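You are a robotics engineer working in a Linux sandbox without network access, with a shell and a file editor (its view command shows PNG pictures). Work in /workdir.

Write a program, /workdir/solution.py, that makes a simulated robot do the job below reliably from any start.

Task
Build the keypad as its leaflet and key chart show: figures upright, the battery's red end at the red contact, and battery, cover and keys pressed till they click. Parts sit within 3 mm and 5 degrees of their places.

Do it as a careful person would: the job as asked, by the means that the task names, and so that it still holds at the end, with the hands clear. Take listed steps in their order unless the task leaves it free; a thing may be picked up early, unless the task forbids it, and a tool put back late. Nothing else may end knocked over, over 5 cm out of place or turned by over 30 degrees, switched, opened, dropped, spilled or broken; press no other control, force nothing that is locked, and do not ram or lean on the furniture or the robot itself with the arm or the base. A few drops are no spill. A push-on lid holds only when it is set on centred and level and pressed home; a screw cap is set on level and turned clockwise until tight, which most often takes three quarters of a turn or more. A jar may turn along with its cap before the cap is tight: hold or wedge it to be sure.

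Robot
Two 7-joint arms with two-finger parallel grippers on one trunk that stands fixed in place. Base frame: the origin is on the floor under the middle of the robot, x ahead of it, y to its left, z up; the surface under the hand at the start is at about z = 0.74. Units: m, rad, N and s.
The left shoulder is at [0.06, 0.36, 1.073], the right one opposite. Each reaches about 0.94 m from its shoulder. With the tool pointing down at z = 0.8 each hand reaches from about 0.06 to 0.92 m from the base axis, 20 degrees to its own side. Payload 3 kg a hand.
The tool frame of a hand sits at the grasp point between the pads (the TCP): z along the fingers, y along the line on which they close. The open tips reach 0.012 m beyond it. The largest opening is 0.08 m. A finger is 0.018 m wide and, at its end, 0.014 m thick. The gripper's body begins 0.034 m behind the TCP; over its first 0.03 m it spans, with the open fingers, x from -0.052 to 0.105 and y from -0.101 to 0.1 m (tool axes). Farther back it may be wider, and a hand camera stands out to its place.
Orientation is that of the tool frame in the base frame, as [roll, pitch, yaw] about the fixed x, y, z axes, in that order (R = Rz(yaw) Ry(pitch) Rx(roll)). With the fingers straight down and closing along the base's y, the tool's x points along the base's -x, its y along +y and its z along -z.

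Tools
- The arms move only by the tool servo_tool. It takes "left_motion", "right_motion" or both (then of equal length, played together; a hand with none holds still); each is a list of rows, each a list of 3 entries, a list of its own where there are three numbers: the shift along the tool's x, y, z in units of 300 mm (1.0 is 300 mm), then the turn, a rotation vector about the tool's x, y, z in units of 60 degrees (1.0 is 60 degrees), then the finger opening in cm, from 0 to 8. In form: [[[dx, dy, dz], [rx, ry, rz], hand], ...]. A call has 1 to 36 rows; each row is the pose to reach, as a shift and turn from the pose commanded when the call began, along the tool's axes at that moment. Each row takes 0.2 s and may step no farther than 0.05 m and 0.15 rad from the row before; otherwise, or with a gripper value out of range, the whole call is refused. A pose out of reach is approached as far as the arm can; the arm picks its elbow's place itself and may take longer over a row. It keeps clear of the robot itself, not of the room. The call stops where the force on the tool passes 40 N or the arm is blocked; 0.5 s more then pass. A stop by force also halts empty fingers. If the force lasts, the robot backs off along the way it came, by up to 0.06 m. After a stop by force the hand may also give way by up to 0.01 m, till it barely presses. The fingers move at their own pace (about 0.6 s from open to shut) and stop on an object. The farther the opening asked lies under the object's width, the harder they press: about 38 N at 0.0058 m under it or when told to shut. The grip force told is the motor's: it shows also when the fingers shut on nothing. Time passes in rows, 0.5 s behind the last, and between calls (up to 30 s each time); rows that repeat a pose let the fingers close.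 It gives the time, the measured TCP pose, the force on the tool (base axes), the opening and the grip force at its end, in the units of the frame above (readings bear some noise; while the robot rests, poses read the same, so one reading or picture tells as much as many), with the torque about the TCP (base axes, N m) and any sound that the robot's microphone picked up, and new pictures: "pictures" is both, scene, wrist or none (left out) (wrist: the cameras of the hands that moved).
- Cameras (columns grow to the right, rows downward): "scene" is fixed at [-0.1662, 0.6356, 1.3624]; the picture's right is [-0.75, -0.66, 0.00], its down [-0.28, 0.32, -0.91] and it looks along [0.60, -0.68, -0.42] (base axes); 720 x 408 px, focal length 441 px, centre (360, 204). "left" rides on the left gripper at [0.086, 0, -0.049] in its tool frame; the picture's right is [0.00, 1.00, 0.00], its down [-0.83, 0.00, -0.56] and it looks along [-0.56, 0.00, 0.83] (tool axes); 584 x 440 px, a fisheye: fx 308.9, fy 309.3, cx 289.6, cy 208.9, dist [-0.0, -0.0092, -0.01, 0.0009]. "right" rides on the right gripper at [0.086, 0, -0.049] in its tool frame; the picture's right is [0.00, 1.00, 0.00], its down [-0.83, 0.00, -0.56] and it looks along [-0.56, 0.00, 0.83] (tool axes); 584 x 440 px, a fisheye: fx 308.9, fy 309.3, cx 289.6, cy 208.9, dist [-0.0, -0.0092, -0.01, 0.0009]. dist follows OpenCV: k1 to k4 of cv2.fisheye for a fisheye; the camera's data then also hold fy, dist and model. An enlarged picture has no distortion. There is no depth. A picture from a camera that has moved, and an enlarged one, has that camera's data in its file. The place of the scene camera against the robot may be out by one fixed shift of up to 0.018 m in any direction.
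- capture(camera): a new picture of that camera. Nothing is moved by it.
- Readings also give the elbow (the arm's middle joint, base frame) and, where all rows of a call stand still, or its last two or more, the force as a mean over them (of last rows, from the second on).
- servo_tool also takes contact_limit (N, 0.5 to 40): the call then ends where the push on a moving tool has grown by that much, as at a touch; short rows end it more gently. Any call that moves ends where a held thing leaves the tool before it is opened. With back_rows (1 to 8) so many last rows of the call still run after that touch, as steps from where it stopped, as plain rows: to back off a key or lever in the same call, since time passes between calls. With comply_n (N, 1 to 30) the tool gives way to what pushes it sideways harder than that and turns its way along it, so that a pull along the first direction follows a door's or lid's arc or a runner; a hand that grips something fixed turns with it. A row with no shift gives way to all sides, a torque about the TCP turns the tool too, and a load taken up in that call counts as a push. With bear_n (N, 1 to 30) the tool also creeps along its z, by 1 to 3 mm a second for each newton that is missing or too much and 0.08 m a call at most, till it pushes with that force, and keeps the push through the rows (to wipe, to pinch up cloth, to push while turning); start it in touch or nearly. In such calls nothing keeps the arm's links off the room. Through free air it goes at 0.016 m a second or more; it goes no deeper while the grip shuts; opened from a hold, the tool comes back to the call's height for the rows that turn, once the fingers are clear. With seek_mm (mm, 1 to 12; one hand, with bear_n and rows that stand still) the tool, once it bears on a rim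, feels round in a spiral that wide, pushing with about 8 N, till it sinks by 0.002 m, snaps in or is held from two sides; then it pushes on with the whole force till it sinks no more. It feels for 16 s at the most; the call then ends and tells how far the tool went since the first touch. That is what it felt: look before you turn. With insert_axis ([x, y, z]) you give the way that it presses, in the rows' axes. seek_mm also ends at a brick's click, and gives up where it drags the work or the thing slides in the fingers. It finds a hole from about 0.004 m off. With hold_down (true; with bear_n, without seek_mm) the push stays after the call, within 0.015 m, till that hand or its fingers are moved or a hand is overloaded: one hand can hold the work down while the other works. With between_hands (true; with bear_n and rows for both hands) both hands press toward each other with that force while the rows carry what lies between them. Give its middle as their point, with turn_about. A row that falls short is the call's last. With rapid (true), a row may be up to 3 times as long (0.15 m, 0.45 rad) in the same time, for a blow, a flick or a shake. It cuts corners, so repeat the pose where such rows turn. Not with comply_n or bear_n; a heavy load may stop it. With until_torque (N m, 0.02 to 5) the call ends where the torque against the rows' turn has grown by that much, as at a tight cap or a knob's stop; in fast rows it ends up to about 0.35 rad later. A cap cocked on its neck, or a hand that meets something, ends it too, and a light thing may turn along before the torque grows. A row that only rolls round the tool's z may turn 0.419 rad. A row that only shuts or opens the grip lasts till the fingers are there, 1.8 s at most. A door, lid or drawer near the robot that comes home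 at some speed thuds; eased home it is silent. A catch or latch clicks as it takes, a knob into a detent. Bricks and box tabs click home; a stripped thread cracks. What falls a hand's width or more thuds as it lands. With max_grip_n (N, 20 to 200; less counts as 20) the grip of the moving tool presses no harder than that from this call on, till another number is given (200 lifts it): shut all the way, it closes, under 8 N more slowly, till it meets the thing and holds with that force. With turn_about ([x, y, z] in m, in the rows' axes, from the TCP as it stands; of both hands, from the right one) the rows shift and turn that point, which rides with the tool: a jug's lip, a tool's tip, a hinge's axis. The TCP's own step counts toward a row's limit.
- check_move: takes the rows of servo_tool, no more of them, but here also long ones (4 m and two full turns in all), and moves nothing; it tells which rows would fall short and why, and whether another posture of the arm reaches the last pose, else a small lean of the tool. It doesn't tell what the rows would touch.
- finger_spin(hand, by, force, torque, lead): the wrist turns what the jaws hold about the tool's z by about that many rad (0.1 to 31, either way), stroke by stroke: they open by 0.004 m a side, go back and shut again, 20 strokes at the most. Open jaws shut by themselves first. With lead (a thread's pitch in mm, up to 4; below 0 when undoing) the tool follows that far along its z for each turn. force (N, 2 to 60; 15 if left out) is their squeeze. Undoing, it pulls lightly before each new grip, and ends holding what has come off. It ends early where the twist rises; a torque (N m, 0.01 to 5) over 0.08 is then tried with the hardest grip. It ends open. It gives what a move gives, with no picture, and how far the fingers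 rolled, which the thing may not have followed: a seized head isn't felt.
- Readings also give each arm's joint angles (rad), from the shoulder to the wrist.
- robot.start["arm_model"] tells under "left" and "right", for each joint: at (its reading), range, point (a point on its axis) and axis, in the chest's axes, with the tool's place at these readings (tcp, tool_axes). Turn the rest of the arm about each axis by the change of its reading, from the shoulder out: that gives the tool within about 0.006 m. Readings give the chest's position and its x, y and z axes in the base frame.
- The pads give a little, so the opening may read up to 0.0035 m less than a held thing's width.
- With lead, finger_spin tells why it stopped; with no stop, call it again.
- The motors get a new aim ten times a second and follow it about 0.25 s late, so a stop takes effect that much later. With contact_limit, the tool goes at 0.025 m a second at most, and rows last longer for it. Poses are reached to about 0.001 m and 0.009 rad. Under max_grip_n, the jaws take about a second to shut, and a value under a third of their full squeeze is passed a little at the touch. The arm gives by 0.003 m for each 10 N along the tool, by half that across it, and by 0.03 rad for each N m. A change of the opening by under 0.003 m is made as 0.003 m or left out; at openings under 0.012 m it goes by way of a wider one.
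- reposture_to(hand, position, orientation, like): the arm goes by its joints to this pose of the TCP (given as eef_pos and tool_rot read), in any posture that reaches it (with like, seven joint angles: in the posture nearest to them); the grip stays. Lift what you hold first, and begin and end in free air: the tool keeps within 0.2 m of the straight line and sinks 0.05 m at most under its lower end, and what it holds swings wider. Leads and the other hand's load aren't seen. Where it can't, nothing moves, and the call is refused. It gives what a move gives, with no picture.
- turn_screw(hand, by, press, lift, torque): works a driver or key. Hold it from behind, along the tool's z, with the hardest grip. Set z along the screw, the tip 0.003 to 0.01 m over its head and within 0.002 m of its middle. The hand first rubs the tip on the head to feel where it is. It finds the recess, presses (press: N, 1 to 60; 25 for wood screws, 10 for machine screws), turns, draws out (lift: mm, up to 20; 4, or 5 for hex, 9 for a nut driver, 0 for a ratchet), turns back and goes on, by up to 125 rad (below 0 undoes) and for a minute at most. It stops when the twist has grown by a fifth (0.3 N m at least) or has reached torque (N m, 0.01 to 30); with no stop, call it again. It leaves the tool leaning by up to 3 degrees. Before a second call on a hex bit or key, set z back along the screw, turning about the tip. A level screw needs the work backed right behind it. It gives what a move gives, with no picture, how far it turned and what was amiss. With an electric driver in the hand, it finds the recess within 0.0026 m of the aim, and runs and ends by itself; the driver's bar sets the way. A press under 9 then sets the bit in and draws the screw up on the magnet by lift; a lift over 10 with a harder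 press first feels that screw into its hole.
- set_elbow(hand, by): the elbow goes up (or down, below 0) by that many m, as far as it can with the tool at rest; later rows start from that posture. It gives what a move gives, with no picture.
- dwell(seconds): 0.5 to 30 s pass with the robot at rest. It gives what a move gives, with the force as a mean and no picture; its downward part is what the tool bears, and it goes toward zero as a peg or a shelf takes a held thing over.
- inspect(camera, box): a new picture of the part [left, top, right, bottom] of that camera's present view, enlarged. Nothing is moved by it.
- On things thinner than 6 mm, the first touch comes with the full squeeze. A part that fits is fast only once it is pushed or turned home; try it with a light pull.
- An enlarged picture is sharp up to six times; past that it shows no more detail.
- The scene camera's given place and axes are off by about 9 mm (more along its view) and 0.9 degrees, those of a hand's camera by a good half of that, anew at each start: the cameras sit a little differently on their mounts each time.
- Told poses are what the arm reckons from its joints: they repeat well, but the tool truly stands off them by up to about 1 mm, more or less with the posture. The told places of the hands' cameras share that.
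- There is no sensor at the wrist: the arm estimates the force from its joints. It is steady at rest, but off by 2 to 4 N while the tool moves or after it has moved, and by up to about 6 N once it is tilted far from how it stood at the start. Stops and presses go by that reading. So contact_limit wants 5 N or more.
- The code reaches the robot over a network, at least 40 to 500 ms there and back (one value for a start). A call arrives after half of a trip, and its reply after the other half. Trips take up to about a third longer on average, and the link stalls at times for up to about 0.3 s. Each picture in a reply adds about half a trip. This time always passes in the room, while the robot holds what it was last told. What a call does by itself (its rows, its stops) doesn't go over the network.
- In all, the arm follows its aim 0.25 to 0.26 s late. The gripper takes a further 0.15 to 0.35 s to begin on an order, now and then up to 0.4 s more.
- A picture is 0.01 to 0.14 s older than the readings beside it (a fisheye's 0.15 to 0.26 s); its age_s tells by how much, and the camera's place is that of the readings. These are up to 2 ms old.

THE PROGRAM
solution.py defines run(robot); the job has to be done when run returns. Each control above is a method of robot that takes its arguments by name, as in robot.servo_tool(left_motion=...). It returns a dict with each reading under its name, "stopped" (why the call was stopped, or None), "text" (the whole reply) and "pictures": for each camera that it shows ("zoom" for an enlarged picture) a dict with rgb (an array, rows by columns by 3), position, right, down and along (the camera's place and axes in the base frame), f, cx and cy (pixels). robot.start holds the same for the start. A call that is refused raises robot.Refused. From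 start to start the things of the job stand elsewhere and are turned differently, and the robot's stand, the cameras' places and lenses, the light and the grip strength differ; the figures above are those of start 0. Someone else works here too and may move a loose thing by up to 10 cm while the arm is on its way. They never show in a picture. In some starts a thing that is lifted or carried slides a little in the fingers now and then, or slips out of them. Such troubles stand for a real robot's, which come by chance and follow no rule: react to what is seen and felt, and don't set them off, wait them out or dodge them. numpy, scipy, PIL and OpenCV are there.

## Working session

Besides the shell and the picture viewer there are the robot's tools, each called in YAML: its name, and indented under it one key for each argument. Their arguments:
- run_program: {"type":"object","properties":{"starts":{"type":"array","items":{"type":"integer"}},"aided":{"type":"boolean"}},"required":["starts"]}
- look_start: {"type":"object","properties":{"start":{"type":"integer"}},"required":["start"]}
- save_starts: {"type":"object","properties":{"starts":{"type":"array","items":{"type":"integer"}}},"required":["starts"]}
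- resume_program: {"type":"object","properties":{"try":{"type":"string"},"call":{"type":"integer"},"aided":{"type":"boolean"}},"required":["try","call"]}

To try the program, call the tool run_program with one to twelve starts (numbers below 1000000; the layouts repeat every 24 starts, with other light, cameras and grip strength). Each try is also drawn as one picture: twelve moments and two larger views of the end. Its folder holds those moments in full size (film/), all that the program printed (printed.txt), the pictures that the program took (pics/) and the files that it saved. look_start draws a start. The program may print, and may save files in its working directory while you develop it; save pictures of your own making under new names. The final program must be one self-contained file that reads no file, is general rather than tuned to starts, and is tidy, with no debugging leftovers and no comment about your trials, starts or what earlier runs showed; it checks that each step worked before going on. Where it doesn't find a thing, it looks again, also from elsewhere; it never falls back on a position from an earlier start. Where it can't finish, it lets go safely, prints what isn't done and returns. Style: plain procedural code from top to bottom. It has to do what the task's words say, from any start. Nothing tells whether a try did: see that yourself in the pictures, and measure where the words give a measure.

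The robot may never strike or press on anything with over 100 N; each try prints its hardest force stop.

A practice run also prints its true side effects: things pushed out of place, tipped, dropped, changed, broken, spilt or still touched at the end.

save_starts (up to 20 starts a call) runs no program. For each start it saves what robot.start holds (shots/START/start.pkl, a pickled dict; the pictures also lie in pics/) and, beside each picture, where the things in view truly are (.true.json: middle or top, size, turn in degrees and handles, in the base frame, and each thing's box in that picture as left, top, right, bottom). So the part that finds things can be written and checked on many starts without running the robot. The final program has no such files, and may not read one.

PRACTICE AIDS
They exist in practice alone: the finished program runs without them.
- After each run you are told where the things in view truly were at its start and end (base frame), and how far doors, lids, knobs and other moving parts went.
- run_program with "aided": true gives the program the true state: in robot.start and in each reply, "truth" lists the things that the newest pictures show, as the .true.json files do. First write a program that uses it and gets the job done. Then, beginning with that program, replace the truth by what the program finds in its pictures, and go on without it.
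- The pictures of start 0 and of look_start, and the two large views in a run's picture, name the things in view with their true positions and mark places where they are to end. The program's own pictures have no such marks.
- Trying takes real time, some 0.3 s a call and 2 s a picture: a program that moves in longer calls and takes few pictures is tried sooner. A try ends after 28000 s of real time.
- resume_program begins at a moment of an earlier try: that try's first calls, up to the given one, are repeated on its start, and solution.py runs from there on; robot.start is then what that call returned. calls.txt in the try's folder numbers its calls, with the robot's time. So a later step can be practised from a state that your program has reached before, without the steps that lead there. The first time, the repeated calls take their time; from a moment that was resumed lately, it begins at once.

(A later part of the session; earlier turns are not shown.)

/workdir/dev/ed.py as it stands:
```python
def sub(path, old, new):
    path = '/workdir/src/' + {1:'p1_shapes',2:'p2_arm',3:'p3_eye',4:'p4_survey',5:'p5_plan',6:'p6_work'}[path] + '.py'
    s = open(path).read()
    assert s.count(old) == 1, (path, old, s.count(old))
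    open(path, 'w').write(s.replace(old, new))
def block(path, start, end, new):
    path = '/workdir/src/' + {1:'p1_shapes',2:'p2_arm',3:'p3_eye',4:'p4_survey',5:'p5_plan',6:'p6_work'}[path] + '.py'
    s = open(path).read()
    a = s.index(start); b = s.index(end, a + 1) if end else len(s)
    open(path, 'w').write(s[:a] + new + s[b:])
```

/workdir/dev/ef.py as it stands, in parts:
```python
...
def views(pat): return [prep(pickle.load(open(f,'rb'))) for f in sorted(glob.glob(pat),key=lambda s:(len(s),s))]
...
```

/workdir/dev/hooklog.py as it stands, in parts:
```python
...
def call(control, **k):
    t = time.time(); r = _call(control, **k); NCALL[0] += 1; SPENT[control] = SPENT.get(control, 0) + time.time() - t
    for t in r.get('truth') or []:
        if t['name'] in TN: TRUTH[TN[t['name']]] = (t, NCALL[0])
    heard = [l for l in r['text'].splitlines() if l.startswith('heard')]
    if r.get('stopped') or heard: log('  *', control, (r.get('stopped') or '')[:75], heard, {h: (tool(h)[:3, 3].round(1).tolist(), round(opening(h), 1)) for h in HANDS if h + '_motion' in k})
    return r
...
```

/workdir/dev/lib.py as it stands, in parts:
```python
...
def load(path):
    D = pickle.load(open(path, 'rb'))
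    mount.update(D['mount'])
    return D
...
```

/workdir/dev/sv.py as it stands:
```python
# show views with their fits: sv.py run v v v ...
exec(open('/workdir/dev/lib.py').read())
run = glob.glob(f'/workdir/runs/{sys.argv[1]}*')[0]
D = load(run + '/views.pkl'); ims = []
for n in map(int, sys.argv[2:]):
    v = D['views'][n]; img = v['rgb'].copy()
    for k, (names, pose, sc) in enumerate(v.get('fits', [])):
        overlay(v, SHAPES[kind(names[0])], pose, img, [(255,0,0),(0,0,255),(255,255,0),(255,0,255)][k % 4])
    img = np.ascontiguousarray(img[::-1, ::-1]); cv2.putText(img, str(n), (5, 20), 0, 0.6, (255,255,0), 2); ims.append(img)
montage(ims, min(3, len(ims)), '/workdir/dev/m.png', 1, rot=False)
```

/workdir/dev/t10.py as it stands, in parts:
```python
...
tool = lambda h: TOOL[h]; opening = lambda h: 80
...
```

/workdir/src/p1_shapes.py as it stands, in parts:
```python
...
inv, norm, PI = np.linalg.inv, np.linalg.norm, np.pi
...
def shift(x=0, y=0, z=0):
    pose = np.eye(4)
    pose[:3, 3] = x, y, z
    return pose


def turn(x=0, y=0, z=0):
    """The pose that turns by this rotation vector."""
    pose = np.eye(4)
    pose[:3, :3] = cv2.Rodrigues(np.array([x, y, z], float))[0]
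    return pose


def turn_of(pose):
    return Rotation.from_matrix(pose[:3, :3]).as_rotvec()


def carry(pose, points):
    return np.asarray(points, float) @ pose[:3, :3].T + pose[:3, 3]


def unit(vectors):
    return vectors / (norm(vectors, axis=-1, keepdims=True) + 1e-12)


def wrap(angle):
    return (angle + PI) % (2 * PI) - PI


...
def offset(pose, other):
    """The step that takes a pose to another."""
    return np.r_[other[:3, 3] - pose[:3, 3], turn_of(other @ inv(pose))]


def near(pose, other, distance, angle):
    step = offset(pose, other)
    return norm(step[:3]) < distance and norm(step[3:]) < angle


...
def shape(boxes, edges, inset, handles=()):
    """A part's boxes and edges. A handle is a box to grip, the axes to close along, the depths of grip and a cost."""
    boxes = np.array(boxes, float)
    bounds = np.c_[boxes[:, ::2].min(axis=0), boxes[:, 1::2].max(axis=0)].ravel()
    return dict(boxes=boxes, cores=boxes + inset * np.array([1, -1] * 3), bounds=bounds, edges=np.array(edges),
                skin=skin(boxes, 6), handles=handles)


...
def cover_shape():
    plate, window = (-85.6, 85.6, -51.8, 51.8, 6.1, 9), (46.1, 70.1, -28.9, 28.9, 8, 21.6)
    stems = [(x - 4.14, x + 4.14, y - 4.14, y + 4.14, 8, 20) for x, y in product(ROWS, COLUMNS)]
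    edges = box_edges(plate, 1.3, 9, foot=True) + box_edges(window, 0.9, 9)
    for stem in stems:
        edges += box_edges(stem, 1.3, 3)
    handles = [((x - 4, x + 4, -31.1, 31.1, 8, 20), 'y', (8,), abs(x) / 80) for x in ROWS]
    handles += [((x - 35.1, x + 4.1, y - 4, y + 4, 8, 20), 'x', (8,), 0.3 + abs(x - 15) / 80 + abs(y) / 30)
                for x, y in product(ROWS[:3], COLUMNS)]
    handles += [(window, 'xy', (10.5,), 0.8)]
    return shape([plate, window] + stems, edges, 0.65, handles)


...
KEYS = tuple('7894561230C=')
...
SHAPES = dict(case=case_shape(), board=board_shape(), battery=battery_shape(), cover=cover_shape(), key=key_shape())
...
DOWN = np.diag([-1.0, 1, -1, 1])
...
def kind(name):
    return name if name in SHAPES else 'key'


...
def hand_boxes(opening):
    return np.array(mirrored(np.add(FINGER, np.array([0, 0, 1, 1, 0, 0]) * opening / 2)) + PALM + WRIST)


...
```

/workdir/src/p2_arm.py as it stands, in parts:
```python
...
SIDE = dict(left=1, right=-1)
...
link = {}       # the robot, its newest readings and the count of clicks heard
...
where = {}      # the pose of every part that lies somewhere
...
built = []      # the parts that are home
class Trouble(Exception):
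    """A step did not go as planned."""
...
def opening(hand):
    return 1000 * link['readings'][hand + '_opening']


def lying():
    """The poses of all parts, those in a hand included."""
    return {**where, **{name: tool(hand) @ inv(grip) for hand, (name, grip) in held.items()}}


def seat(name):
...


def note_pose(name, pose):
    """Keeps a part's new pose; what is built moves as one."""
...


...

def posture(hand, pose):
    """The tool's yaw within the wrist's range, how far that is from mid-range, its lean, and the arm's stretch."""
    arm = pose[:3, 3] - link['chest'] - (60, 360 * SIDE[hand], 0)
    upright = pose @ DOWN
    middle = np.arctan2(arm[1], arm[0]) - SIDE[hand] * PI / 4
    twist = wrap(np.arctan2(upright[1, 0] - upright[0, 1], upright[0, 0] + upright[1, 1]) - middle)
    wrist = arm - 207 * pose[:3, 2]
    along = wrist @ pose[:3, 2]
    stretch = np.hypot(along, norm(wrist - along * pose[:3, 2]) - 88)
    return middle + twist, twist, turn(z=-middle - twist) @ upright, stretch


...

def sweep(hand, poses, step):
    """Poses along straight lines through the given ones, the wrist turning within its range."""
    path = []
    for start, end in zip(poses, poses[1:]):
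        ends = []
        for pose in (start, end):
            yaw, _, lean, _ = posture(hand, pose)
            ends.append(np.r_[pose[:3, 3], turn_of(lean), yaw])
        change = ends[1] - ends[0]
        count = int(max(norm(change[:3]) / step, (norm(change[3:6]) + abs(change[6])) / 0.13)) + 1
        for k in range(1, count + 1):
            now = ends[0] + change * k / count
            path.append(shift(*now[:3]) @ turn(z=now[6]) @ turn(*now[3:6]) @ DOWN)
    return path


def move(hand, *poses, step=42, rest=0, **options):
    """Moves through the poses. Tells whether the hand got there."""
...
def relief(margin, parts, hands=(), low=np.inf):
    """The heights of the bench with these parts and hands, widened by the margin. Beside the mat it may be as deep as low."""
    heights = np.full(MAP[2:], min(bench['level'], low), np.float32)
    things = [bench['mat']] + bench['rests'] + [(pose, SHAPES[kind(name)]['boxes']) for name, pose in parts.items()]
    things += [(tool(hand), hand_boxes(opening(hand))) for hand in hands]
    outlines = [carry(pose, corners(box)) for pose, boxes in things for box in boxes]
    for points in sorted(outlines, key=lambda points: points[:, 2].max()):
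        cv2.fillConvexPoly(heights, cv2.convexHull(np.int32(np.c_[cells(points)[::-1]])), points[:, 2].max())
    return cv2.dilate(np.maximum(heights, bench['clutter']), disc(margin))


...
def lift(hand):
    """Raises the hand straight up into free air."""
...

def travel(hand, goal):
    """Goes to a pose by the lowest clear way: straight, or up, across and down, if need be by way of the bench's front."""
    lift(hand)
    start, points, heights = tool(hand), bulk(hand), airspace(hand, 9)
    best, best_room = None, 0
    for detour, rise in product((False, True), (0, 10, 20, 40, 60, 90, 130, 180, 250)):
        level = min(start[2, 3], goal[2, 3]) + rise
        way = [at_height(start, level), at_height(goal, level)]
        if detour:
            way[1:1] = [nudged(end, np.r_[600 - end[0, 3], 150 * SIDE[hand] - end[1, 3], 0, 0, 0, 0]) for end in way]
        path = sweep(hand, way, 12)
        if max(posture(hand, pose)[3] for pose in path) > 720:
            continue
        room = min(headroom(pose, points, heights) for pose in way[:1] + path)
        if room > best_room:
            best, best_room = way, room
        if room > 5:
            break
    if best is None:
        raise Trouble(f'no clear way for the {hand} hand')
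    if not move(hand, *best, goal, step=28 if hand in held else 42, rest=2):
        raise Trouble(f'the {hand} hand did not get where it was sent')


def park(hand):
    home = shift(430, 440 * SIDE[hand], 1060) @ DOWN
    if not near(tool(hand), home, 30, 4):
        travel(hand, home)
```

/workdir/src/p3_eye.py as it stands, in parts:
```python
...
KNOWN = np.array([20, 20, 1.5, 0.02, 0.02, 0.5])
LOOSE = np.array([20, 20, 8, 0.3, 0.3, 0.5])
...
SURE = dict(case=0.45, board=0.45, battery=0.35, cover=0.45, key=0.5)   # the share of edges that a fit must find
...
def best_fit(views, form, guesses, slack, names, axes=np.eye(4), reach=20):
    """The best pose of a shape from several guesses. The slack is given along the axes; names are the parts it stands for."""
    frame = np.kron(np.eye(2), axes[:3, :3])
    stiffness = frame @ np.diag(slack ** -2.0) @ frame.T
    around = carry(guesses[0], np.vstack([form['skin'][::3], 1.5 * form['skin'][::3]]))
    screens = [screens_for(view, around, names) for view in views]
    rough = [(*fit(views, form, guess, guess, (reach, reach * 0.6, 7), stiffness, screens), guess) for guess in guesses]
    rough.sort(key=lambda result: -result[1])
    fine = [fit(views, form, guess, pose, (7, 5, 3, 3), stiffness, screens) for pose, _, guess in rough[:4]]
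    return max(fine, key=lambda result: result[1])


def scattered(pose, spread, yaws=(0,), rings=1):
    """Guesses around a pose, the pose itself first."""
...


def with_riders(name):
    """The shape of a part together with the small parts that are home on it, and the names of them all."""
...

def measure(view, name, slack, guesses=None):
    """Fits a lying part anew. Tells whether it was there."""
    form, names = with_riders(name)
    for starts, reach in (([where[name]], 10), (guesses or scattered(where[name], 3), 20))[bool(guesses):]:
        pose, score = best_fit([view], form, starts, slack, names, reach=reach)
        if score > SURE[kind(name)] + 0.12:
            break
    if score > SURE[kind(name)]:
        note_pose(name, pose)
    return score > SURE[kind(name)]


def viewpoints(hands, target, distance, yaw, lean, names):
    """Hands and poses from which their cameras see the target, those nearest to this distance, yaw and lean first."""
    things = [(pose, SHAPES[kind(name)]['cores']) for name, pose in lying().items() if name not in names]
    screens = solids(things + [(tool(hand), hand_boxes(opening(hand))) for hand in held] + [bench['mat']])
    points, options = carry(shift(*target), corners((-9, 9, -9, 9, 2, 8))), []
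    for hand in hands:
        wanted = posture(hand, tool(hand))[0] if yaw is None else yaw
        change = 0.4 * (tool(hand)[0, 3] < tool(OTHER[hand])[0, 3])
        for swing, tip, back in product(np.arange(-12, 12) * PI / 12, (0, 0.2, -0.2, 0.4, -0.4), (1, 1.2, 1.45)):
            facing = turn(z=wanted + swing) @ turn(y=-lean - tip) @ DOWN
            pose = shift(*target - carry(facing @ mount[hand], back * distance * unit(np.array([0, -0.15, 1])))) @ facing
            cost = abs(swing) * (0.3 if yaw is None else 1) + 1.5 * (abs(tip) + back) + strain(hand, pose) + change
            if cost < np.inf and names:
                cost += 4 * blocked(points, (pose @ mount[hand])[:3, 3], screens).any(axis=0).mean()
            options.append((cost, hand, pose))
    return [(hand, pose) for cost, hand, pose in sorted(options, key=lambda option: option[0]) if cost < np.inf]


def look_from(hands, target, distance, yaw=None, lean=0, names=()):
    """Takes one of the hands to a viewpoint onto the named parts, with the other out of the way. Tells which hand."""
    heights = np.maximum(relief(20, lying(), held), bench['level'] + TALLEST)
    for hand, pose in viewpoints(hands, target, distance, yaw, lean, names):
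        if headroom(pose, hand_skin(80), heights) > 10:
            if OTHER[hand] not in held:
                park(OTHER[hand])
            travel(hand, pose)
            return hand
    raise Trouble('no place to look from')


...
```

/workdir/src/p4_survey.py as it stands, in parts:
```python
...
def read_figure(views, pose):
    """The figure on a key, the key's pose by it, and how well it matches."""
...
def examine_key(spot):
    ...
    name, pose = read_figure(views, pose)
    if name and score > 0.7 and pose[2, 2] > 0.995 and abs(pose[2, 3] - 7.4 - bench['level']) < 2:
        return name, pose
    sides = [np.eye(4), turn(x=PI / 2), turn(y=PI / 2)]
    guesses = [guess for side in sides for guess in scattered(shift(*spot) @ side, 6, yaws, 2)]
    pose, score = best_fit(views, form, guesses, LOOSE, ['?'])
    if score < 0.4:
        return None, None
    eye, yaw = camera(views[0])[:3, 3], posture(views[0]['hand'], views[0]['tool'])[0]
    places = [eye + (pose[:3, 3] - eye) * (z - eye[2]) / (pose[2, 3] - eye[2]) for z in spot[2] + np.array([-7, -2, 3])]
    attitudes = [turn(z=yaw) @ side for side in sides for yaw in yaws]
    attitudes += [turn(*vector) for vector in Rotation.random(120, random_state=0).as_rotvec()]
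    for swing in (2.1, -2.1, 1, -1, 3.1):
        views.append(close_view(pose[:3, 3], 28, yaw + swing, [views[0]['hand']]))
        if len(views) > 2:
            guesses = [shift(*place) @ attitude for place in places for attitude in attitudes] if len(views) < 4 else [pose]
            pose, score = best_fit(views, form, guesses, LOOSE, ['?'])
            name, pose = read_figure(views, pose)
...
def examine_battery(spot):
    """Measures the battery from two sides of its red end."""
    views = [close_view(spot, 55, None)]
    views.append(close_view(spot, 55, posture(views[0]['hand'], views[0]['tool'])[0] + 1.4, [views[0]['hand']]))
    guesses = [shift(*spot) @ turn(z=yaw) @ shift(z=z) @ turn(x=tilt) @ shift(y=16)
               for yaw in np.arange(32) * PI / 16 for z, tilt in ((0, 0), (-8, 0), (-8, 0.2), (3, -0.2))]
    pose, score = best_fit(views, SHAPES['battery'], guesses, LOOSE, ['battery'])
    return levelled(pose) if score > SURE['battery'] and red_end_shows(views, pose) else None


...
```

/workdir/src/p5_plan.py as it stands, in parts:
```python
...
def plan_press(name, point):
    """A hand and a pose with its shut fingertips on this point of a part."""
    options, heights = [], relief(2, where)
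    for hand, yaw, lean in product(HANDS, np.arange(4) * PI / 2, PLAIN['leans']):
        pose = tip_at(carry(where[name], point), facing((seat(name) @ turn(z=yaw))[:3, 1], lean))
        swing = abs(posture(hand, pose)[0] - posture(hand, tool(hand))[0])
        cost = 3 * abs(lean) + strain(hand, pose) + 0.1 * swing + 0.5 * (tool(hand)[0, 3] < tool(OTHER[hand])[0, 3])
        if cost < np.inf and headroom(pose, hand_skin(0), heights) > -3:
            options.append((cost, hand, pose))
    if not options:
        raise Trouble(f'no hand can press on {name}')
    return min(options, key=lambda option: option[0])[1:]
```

```bash
cd /workdir; cat > dev/p.py <<'EOF'
exec(open('dev/ed.py').read())
sub(1, "    return shape([plate, window] + stems, edges, 0.65, handles)", "    return shape([plate, window, (-81, 81, -47, 47, 0, 8)] + stems, edges, 0.65, handles)")
block(2, "def posture(hand, pose):", "def sweep(", '''def reaching(hand, pose):
    """The way from the shoulder to the wrist, and the arm's stretch."""
    wrist = pose[:3, 3] - 207 * pose[:3, 2] - link['chest'] - (60, 360 * SIDE[hand], 0)
    along = wrist @ pose[:3, 2]
    return wrist, np.hypot(along, norm(wrist - along * pose[:3, 2]) - 88)


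def yaw_of(hand, pose):
    """The tool's yaw, counted within the wrist's range, and how far that is from mid-range."""
    wrist = reaching(hand, pose)[0]
    middle = np.arctan2(wrist[1], wrist[0]) - SIDE[hand] * PI / 4
    twist = wrap(np.arctan2(-pose[1, 0] - pose[0, 1], pose[1, 1] - pose[0, 0]) - middle)
    return middle + twist, twist


def strain(hand, pose):
    """The cost of holding a pose with the elbow up; infinite where the arm cannot."""
    wrist, stretch = reaching(hand, pose)
    if stretch > 716:
        return np.inf
    pitch = np.arctan2(-wrist[2], norm(wrist[:2]) - 88) + np.arccos((stretch + 47500 / stretch) / 786) + 0.21
    ahead = unit(wrist[:2])
    sideways = ahead[0] * pose[1, 2] - ahead[1] * pose[0, 2]
    bend = np.arctan2(-pose[2, 2], ahead @ pose[:2, 2]) - pitch
    twist = abs(yaw_of(hand, pose)[1]) + 0.5 * abs(sideways)
    if twist > 2.8:
        return np.inf
    return max(0, stretch - 695) / 40 + max(0, twist - 2.2) + max(0, 0.4 - bend) * (1 + 4 * abs(sideways))


''')
sub(2, """            yaw, _, lean, _ = posture(hand, pose)
            ends.append(np.r_[pose[:3, 3], turn_of(lean), yaw])""", """            yaw = yaw_of(hand, pose)[0]
            ends.append(np.r_[pose[:3, 3], turn_of(turn(z=-yaw) @ pose @ DOWN), yaw])""")
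sub(2, """def lying():""", '''def elbow(hand):
    return 1000 * np.array(link['readings'][hand + '_elbow'])


def forearm(hand):
    """A pose and a box that hold the forearm, with the room that the other arm must leave it."""
    wrist = carry(tool(hand), (0, 0, -207))
    way = elbow(hand) - wrist
    pose = shift(*wrist) @ turn(z=np.arctan2(way[1], way[0])) @ turn(y=-np.arcsin(unit(way)[2]))
    return pose, [(-40, norm(way), -85, 85, -70, 70)]


def lying():''')
sub(2, "    things += [(tool(hand), hand_boxes(opening(hand))) for hand in hands]\n", "    things += [(tool(hand), hand_boxes(opening(hand))) for hand in hands] + [forearm(hand) for hand in hands]\n")
sub(2, '''def travel(hand, goal):
    """Goes to a pose by the lowest clear way: straight, or up, across and down, if need be by way of the bench's front."""
    lift(hand)
''', '''def raise_elbow(hand):
    """Sets the elbow upright again, since it drifts sideways as the wrist turns to and fro."""
    across = unit(np.cross((0, 0, 1), reaching(hand, tool(hand))[0]))
    if abs((elbow(hand) - tool(hand)[:3, 3] + 207 * tool(hand)[:3, 2]) @ across) > 80:
        call('set_elbow', hand=hand, by=0.3)


def travel(hand, goal, slack=6):
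    """Goes to a pose by the lowest clear way: straight, or up, across and down, if need be by way of the bench's front."""
    lift(hand)
''')
sub(2, "        if max(posture(hand, pose)[3] for pose in path) > 720:", "        if max(reaching(hand, pose)[1] for pose in path) > 720:")
sub(2, """    if not move(hand, *best, goal, step=28 if hand in held else 42, rest=2):
        raise Trouble(f'the {hand} hand did not get where it was sent')
""", """    move(hand, *best, goal, step=28 if hand in held else 42, rest=2)
    arrived = near(tool(hand), goal, slack, slack / 200)
    raise_elbow(hand)
    if not arrived:
        raise Trouble(f'the {hand} hand did not get where it was sent')
""")
sub(2, "        travel(hand, home)", "        travel(hand, home, 30)")
sub(3, "wanted = posture(hand, tool(hand))[0] if", "wanted = yaw_of(hand, tool(hand))[0] if")
sub(3, "+ 1.5 * (abs(tip) + back) + strain(hand, pose) + change", "+ 1.5 * (abs(tip) + back) + 2 * strain(hand, pose) + change")
sub(3, "            travel(hand, pose)\n", "            travel(hand, pose, 50)\n")
sub(4, "posture(views[0]['hand'], views[0]['tool'])[0]\n    places", "yaw_of(views[0]['hand'], views[0]['tool'])[0]\n    places")
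sub(4, "posture(views[0]['hand'], views[0]['tool'])[0] + 1.4", "yaw_of(views[0]['hand'], views[0]['tool'])[0] + 1.4")
sub(5, "abs(posture(hand, pose)[0] - posture(hand, tool(hand))[0])", "abs(yaw_of(hand, pose)[0] - yaw_of(hand, tool(hand))[0])")
EOF
python3 dev/p.py; grep -n "posture" src/*; sed -n 143,158p runs/022_start2/calls.txt; cat dev/t10.py | head -60; cat dev/t7.py
```

```text
143 430.1 s inspect
144 439.3 s servo_tool
145 445.2 s servo_tool
146 451.9 s servo_tool
147 462.6 s inspect
148 470.6 s servo_tool
149 471.9 s servo_tool
150 473.2 s servo_tool
151 476.0 s servo_tool
152 477.5 s servo_tool
153 478.8 s servo_tool
154 482.4 s servo_tool
155 514.0 s servo_tool
156 545.8 s servo_tool
157 550.2 s servo_tool
158 553.6 s servo_tool
# offline planning over all layouts with a borrowed clutter map
exec(open('/workdir/dev/lib.py').read())
np.set_printoptions(precision=2, suppress=True, linewidth=200)
D = load('/workdir/runs/016_start21/views.pkl'); W0 = truth_where(21); views = D['views'][:8]
link.update(chest=np.array([0, 0, 1073.1]), troubles=0)
TOOL = {h: shift(430, 440 * SIDE[h], 1060) @ DOWN for h in HANDS}
tool = lambda h: TOOL[h]; opening = lambda h: 80
bench.update(level=749, rests=[]); where.update(W0)
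for hand in HANDS: learn_camera(hand, [v for v in views if v['hand'] == hand])
mount.update(D['mount']); map_bench(views); B0 = dict(bench)
def setup(s):
    W = truth_where(s); where.clear(); where.update(W); built[:] = ['case']
    d = (W['case'] - W0['case'])[:2, 3].round().astype(int)
    bench['clutter'] = ndimage.shift(B0['clutter'], d, order=0, mode='nearest'); bench['mat'] = (shift(*d) @ B0['mat'][0], B0['mat'][1])
    bench['rests'] = [(where['board'], np.array([(-75, 75, -44, 44, -1, 0)]))]
    for n in KEYS:
        if abs(where[n][2, 3] - 756) < 1: where[n][2, 3] = 756.4
def desc(hold, name):
    P = where[name] @ hold['approach']
    return f"{name}:{hold['hand'][0]}{hold['cost']:.1f}"
def aside(name, out):
    t0 = time.time()
    for search in (PLAIN, AWKWARD)[:1 + (name not in BIG)]:
        options = list(islice(holds(name, search=search), 150))
        plan = plan_aside(name, options)
        if plan: break
    if not plan: out.append(f'{name}:STUCK({len(options)})'); return False
    P = where[name] @ plan[0]['approach']
    more = f" AWK lean {np.arccos(-P[2,2]):.2f} st {posture(plan[0]['hand'], P)[3]:.0f} tw {posture(plan[0]['hand'], P)[1]:.1f} depth {where[name][2,3]+7.4-carry(P, hand_skin(20))[:300,2].min():.1f} skew {norm(offset(plan[0]['approach'], plan[0]['grip'])[3:]):.2f}" if search is AWKWARD else ''
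    out.append('>' + desc(plan[0], name) + f'({time.time() - t0:.0f}s{more})')
    where[name] = fallen(name, plan[1] @ inv(plan[0]['grip']))[0]
    return True
def play(s):
    out = []
    for name in PARTS:
        if name == 'cover':
            for key in KEYS:
                if not at_its_turn(key, lambda n: next(holds(n), None)): out.append('E'); aside(key, out)
        for k in range(4):
            hold = plan_direct(name)
            if hold:
                if hold['cost'] > 2.5: out.append(desc(hold, name))
                break
            if not aside(name, out): break
        where[name] = seat(name)
        if name != 'board':
            try: plan_press(name, PRESS_ON[kind(name)][0])
            except Trouble: out.append('NOPRESS')
        built.append(name)
    print(s, ' '.join(out), flush=True)
if __name__ == '__main__':
    for s in map(int, sys.argv[1:]):
        setup(s); play(s)
exec(open('/workdir/dev/lib.py').read())
np.set_printoptions(precision=2, suppress=True, linewidth=200)
lying = lambda: where
ims = []
for s in (1, 4, 15, 20, 21, 9):
    bench.update(level=749, rests=[]); where.clear(); built[:] = ['case']
    D = load(f'/workdir/runs/016_start{s}/views.pkl'); W = truth_where(s); views = D['views'][:8]
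    t0 = time.time()
    for hand in HANDS: learn_camera(hand, [v for v in views if v['hand'] == hand])
    if s != 9: mount.update(D['mount'])
    for k, name in enumerate(BIG):
        leave_out(views, BIG[:k]); p = rough_pose(views, name); where[name] = W[name]
        print(name, (p[:2, 3] - W[name][:2, 3]), end=' ')
    map_bench(views); t1 = time.time()
    keys, reds = find_spots(views)
    print('\n', s, 'mat', bench['mat'][0][:2, 3] - W['case'][:2, 3], bench['mat'][1], len(keys), len(reds), t1 - t0, time.time() - t1)
    print('   key errs', np.array([min(norm(k - W[n][:2, 3]) for k in keys) for n in KEYS]), 'ranks', [int(np.argmin([norm(k - W[n][:2, 3]) for k in keys])) for n in KEYS], 'red', [int(norm(r - carry(W['battery'], (0, -16, 0))[:2])) for r in reds])
    where.update(W); map_bench(views)
    H = relief(0, where, low=740)
    im = cv2.applyColorMap(np.uint8(np.clip(np.sqrt(np.maximum(H - 740, 0)) * 15, 0, 255)), cv2.COLORMAP_TURBO)[..., ::-1].copy()
    for k in keys: cv2.circle(im, (int(k[1] - MAP[1]), int(k[0] - MAP[0])), 16, (255, 255, 255), 2)
    for k in reds: cv2.circle(im, (int(k[1] - MAP[1]), int(k[0] - MAP[0])), 16, (255, 0, 0), 2)
    ims.append(im[100:850])
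    for v in D['views']:
        n = v.get('name')
        if n in KEYS and not (s == 9 and v['hand'] == 'left') and D['truth'][n]['tilt'] < 5:
            pose, sc = best_fit([v], SHAPES['key'], scattered(shift(*W[n][:3, 3] + (2, -2, 0)), 4, np.arange(8) * PI / 8), LOOSE, [n])
            name, pose = read_figure([v], pose)
            if name != n or not near(pose, W[n], 2.5, 0.1) or sc < 0.75: print('   BAD', n, name, sc, offset(W[n], pose))
montage(ims, 2, '/workdir/dev/m.png', 0.6)
```

```bash
cd /workdir; cat runs/021_start0/log.txt runs/022_start6/log.txt runs/022_start2/log.txt | grep -E "= (look_again|look_at_seat|watch)" | sed -E 's/.*= ([a-z_]+) \(([^)]*)\).*sc (\[[^]]*\]).*/\1 \2 \3/' | sort | awk '{k=$1; $1=""; a[k]=a[k] ";" $0} END{for(k in a) print k, a[k]}' | sed 's/left/l/g; s/right/r/g'
```

```text
watch ; l, l [0.68, 0.73, 0.7]; l, l [0.73, 0.73]; l, l [0.73, 0.76]; l, l [0.74, 0.69]; l, l [0.76, 0.66]; l, l [0.76, 0.82]; l, l [0.76, 0.82]; l, l [0.77, 0.7]; l, l [0.78, 0.67]; l, l [0.78, 0.7]; l, l [0.79, 0.68]; l, l [0.79, 0.69, 0.69]; l, l [0.79, 0.72]; l, l [0.8, 0.71]; l, l [0.8, 0.73]; l, l [0.8, 0.85]; l, l [0.81, 0.77]; l, l [0.81, 0.7]; l, l [0.82, 0.74]; l, l [0.83, 0.68]; l, l [0.83, 0.69, 0.69]; l, l [0.83, 0.79]; l, l [0.83, 0.84]; l, l [0.85, 0.81]; l, l [0.87, 0.65]; l, l [0.87, 0.78]; l, l [0.87, 0.83]; l, l [0.87, 0.84]; l, l [0.88, 0.77]; l, l [0.9, 0.67, 0.68]; l, l [0.91, 0.81]; l, l [0.92, 0.57, 0.57]; l, l [0.92, 0.6, 0.59]; l, l [0.92, 0.71]; l, l [0.92, 0.73]; l, l [0.93, 0.77]; l, l [0.93, 0.81]; l, l [0.95, 0.77]; l, l [0.95, 0.81]; l, r [0.6, 0.61, 0.89]; l, r [0.62, 0.63, 0.89]; l, r [0.63, 0.63, 0.85]; r, l [0.58, 0.58, 0.85]; r, l [0.6, 0.97]; r, l [0.66, 0.66, 0.85]; r, l [0.67, 0.67, 0.86]; r, l [0.67, 0.95]; r, l [0.71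, 0.97]; r, l [0.77, 0.91]; r, l [0.78, 0.87]; r, r [0.69, 0.79, 0.67, 0.67]; r, r [0.7, 0.66, 0.67]; r, r [0.72, 0.71]; r, r [0.83, 0.67, 0.67]; r, r [0.83, 0.7]; r, r [0.84, 0.67, 0.68]; r, r [0.86, 0.68, 0.69]; r, r [0.87, 0.72]; r, r [0.92, 0.71]; r, r [0.93, 0.69, 0.7]; r, r [0.94, 0.73]; r, r [0.95, 0.68, 0.69]
look_at_seat ; 0, r [0.63, 0.64, 0.95]; 0, r [0.74, 0.96]; 1, r [0.62, 0.62, 0.95]; 1, r [0.64, 0.64, 0.94]; 2, l [0.65, 0.65, 0.94]; 2, l [0.76, 0.92]; 3, l [0.71, 0.77]; 3, l [0.71, 0.77]; 4, l [0.75, 0.94]; 4, l [0.76, 0.96]; 4, l [0.79, 0.97]; 5, l [0.68, 0.64]; 5, l [0.77, 0.97]; 5, l [0.82, 0.98]; 6, r [0.68, 0.68, 0.96]; 6, r [0.74, 0.94]; 7, l [0.71, 0.62]; 7, l [0.81, 0.76]; 7, l [0.85, 0.95]; 8, l [0.7, 0.89]; 8, l [0.83, 0.77]; 8, l [0.85, 0.87]; 9, l [0.73, 0.95]; 9, l [0.78, 0.95]; 9, l [0.79, 0.87]; =, l [0.7, 0.89]; =, l [0.72, 0.88]; C, l [0.58, 0.59, 0.94]; C, l [0.69, 0.7, 0.97]; battery, l [0.69, 0.7, 0.82]; battery, l [0.73, 0.79]; board, l [0.93, 0.71]; board, l [0.93, 0.7]; cover, l [0.78]; cover, l [0.78]; cover, r [0.45, 0.47, 0.72]; cover, r [0.94, 0.7]
look_again ; l, 1 [0.99]; l, 2 [0.99]; l, 3 [0.96]; l, 3 [0.97]; l, 4 [0.92]; l, 4 [0.99]; l, 5 [0.62, 0.62]; l, 5 [0.67]; l, 5 [0.95]; l, 5 [0.99]; l, 7 [0.91]; l, 7 [0.97]; l, 7 [0.99]; l, 8 [0.98]; l, 8 [0.99]; l, 9 [0.93]; l, 9 [0.99]; l, = [0.96]; l, = [0.97]; l, C [0.95]; l, battery [0.75]; l, battery [0.85]; l, battery [0.86]; l, board [0.59]; l, board [0.63, 0.64]; l, board [0.72]; l, cover [0.59]; r, 0 [0.99]; r, 1 [0.88]; r, 6 [0.99]; r, board [0.77]; r, board [0.77]; r, board [0.78]; r, board [0.79]; r, cover [0.74]
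```

```bash
cd /workdir; cat > dev/p.py <<'EOF'
exec(open('dev/ed.py').read())
block(3, "def measure(", "def viewpoints(", '''def measure(view, name, slack, guesses=None):
    """Fits a lying part anew, seeking more widely if it is not clearly at the guesses. Tells whether it was there."""
    (form, names), fits = with_riders(name), []
    for starts, reach in ((guesses or [where[name]], 7), (guesses or scattered(where[name], 3), 18)):
        if not fits or fits[0][1] < SURE[kind(name)] + 0.17:
            fits.append(best_fit([view], form, starts, slack, names, reach=reach))
    pose, score = max(fits, key=lambda result: result[1])
    if score > SURE[kind(name)]:
        note_pose(name, pose)
    return score > SURE[kind(name)]


''')
sub(3, "(reach, reach * 0.6, 7)", "(reach, reach * 0.6, min(reach, 7))")
sub(3, "pose, (7, 5, 3, 3), stiffness", "pose, (5, 4, 3, 3), stiffness")
EOF
python3 dev/p.py; cat > dev/t15.py <<'EOF'
exec(open('/workdir/dev/lib.py').read())
np.set_printoptions(precision=2, suppress=True, linewidth=200)
lying = lambda: where
import re
for run in ('021_start0', '022_start6'):
    D = load(f'/workdir/runs/{run}/views.pkl')
    for l in open(f'/workdir/runs/{run}/log.txt'):
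        m = re.search(r'look_at_seat \((.), \w+\).*sc (\[.*?\]) v(\d+)', l)
        if not m: continue
        name, v = m[1], D['views'][int(m[3])]
        where.clear(); where['cover'] = [f for f in v['fits'] if f[0][0] == 'cover'][-1][1]
        built[:] = ['cover'] + list(KEYS[:KEYS.index(name)])
        for k in built[1:]: where[k] = seat(k)
        out = []
        for guesses, slack, reach in (([shift(z=z) @ seat(name) for z in (1.5, 4, 6.5)], KNOWN * (0.1, 0.1, 2, 3, 3, 0.2), 7),
                                      ([shift(z=z) @ seat(name) @ turn(*tilt) for z in (1.5, 4, 6.5) for tilt in 0.1 * np.vstack([np.eye(3), -np.eye(3), [0] * 3])], LOOSE, 7)):
            t0 = time.time(); p, sc = best_fit([v], SHAPES['key'], guesses, slack, [name], reach=reach)
            out.append(f"{sc:.2f} {offset(seat(name), p) * [1, 1, 1, 57, 57, 57]} {time.time() - t0:.1f}s")
        print(name, m[2], *out, read_figure([v], p)[0])
EOF
python3 dev/t15.py
```

```text
7 [0.71, 0.62] 0.67 [-0.14  0.08  1.63  1.67  0.64 -0.06] 0.0s 0.76 [-0.28  1.43  3.05  5.29 -1.06  1.17] 0.1s None
7 [0.81, 0.76] 0.82 [-0.12 -0.31 -0.19  0.34 -0.25 -0.12] 0.0s 0.83 [-0.11 -0.39 -0.29  0.48 -0.25 -0.17] 0.1s None
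8 [0.85, 0.87] 0.87 [-0.14 -0.87  0.66 -0.01 -0.32 -0.34] 0.0s 0.88 [-0.1  -1.09  0.48 -0.16 -0.46 -0.34] 0.1s 8
8 [0.83, 0.77] 0.67 [-0.04 -0.14  0.04 -1.24  0.4   0.15] 0.0s 0.77 [ 0.1  -1.58  0.19 -6.81 -0.94  0.04] 0.1s None
9 [0.78, 0.95] 0.95 [-1.03 -0.07  2.04 -0.05 -1.05  0.22] 0.0s 0.96 [-1.09 -0.07  2.1   0.01 -1.05  0.22] 0.1s 9
9 [0.79, 0.87] 0.96 [-0.71 -0.03  0.87 -0.16  1.4   0.33] 0.0s 0.96 [-0.72 -0.02  0.88 -0.18  1.18  0.36] 0.1s None
4 [0.75, 0.94] 0.91 [-0.64 -0.24  1.76 -0.34  1.26 -0.8 ] 0.0s 0.91 [-0.7  -0.26  1.8  -0.51  1.33 -0.92] 0.1s 4
4 [0.79, 0.97] 0.97 [-0.4  -0.1   0.21 -0.31  1.42 -0.75] 0.0s 0.98 [-0.39 -0.09  0.16 -0.25  1.54 -0.68] 0.1s 4
5 [0.77, 0.97] 0.97 [-1.03 -0.08  1.98 -0.25 -1.25  0.06] 0.0s 0.97 [-1.03 -0.09  1.98 -0.25 -1.28  0.01] 0.1s 5
5 [0.82, 0.98] 0.98 [-0.78 -0.12  1.72 -0.03  1.48 -0.05] 0.0s 0.98 [-0.78 -0.12  1.7  -0.04  1.59 -0.08] 0.1s None
6 [0.68, 0.68, 0.96] 0.96 [-0.11 -0.73  1.8   0.62 -0.08 -0.82] 0.0s 0.97 [-0.11 -0.72  1.8   0.69 -0.09 -0.86] 0.1s 6
6 [0.74, 0.94] 0.94 [-0.04 -0.93  1.07  1.33  0.09 -0.61] 0.0s 0.94 [-0.03 -0.87  1.01  1.35  0.03 -0.76] 0.1s 6
1 [0.64, 0.64, 0.94] 0.93 [-0.79 -0.18  1.86 -0.19  1.51  0.76] 0.0s 0.93 [-0.86 -0.16  1.91 -0.05  1.59  0.78] 0.1s 1
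1 [0.62, 0.62, 0.95] 0.95 [-0.62 -0.08  0.25 -0.36  1.65  0.04] 0.0s 0.96 [-0.61 -0.09  0.22 -0.46  1.81  0.02] 0.1s 1
2 [0.65, 0.65, 0.94] 0.94 [-1.02 -0.07  1.54  0.01 -0.9   0.25] 0.0s 0.94 [-1.06 -0.07  1.56 -0.02 -0.92  0.22] 0.1s 2
2 [0.76, 0.92] 0.92 [-0.37  0.02  0.52 -0.2   2.14  0.36] 0.0s 0.93 [-0.35  0.03  0.48 -0.2   2.28  0.39] 0.1s None
3 [0.71, 0.77] 0.76 [-0.72  0.37  0.63  0.35 -0.71 -0.22] 0.0s 0.77 [-0.81  0.38  0.54  0.36 -0.7  -0.24] 0.1s 3
3 [0.71, 0.77] 0.77 [ 0.76 -0.01 -1.09 -1.13 -6.41  0.54] 0.0s 0.79 [ 0.74 -0.05 -1.24 -1.37 -7.03  0.7 ] 0.1s None
0 [0.63, 0.64, 0.95] 0.95 [-0.68  0.21  2.23 -0.16  1.45 -0.39] 0.0s 0.95 [-0.7   0.21  2.24 -0.22  1.48 -0.45] 0.1s 0
0 [0.74, 0.96] 0.96 [-0.31 -0.19  0.54 -0.16  1.53 -0.2 ] 0.0s 0.97 [-0.3  -0.2   0.52 -0.2   1.64 -0.2 ] 0.1s 0
C [0.58, 0.59, 0.94] 0.95 [-0.54 -0.27  2.15 -0.2   1.41  0.32] 0.0s 0.95 [-0.58 -0.28  2.17 -0.28  1.48  0.28] 0.1s C
C [0.69, 0.7, 0.97] 0.97 [-0.46  0.02  0.74 -0.4   1.92  0.19] 0.0s 0.97 [-0.4   0.03  0.65 -0.41  2.06  0.23] 0.1s C
= [0.7, 0.89] 0.85 [ 0.1  -1.42  0.1   0.02 -0.48 -0.48] 0.0s 0.88 [ 0.25 -2.01 -0.4  -0.32 -1.46  0.03] 0.1s =
= [0.72, 0.88] 0.82 [ 0.06 -1.15 -1.54 -0.71  0.39 -1.21] 0.0s 0.88 [ 0.14 -1.81 -1.81 -2.21 -0.38 -1.25] 0.1s None
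7 [0.85, 0.95] 0.95 [-0.55  0.07  1.69 -0.4  -1.15  1.64] 0.0s 0.95 [-0.59  0.08  1.74 -0.46 -1.19  1.6 ] 0.1s 7
8 [0.7, 0.89] 0.87 [ 0.27 -0.12  1.4   0.38 -0.22 -0.31] 0.0s 0.88 [ 0.22 -0.91  0.76 -0.04 -1.03  0.2 ] 0.1s 8
9 [0.73, 0.95] 0.96 [-0.82  0.26  2.17  0.09 -0.83 -0.89] 0.0s 0.96 [-0.8   0.26  2.14  0.06 -0.83 -0.86] 0.1s 9
4 [0.76, 0.96] 0.96 [-0.79  0.01  1.68 -0.18 -1.   -1.27] 0.0s 0.96 [-0.78  0.01  1.67 -0.2  -1.   -1.27] 0.1s 4
5 [0.68, 0.64] 0.86 [ 0.87 -0.34  2.2   0.22 -0.63  0.33] 0.0s 0.83 [ 0.43 -0.31  1.78 -0.67 -0.51  1.23] 0.1s 5
```

```bash
cd /workdir; grep -E "look_at_seat \((7|8|3|=)" runs/021_start0/log.txt | cut -c1-200; python3 dev/sv.py 021 $(grep -E "look_at_seat \((7|8|3|=)" runs/021_start0/log.txt | sed -E 's/.* v([0-9]+).*/\1/' | sed -n '1p;4p;5p;6p;7p;8p' | tr '\n' ' ')
```

```text
[ 234    452s] = look_at_seat (7, left) None [-0.36  1.32  2.95  5.25  0.32 -0.08]sc [0.71, 0.62] v57err [-0.2  2.   1.5] [ 5.   0.4 -0.3] tilt 0
[ 238    459s]  = look_at_seat (7, left) None [-0.06  0.14 -0.18 11.85 -0.79 -0.09]sc [0.81, 0.76] v58err [ 0.4  1.  -0.7] [11.8 -0.6 -0.3] tilt 0
[ 260    490s] = look_at_seat (8, left) None [-0.11 -1.08  0.49 -0.09 -0.49 -0.3 ]sc [0.85, 0.87] v62err [ 0.  -0.4 -0.8] [-0.2 -0.5 -0.4] tilt 0
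[ 264    497s]  = look_at_seat (8, left) None [ 0.03 -1.41 -0.09 -5.25 -0.26 -0.3 ]sc [0.83, 0.77] v63err [ 0.1 -0.7 -0.6] [-5.4 -0.2 -0.5] tilt 0
[ 508    880s] = look_at_seat (3, left) None [-0.76  0.38  0.57  0.47 -0.76 -0.31]sc [0.71, 0.77] v114err [-0.2  0.4 -0.9] [ 0.4 -0.7 -0.5] tilt 0
[ 512    887s]  = look_at_seat (3, left) None [ 0.64 -0.05 -1.34 -1.47 -7.05  0.69]sc [0.71, 0.77] v115err [ 1.1  0.  -1.9] [-1.5 -6.9  0.6] tilt 0
[ 645   1118s] = look_at_seat (=, left) None [ 0.25 -2.   -0.39 -0.28 -1.4  -0.04]sc [0.7, 0.89] v145err [ 0.3 -1.5 -2. ] [-0.3 -1.2 -0.2] tilt 0
[ 649   1125s]  = look_at_seat (=, left) None [ 0.17 -1.81 -1.86 -2.07 -0.49 -1.09]sc [0.72, 0.88] v146err [ 0.4 -1.1 -2.2] [-2.1 -0.2 -1.4] tilt 0
```

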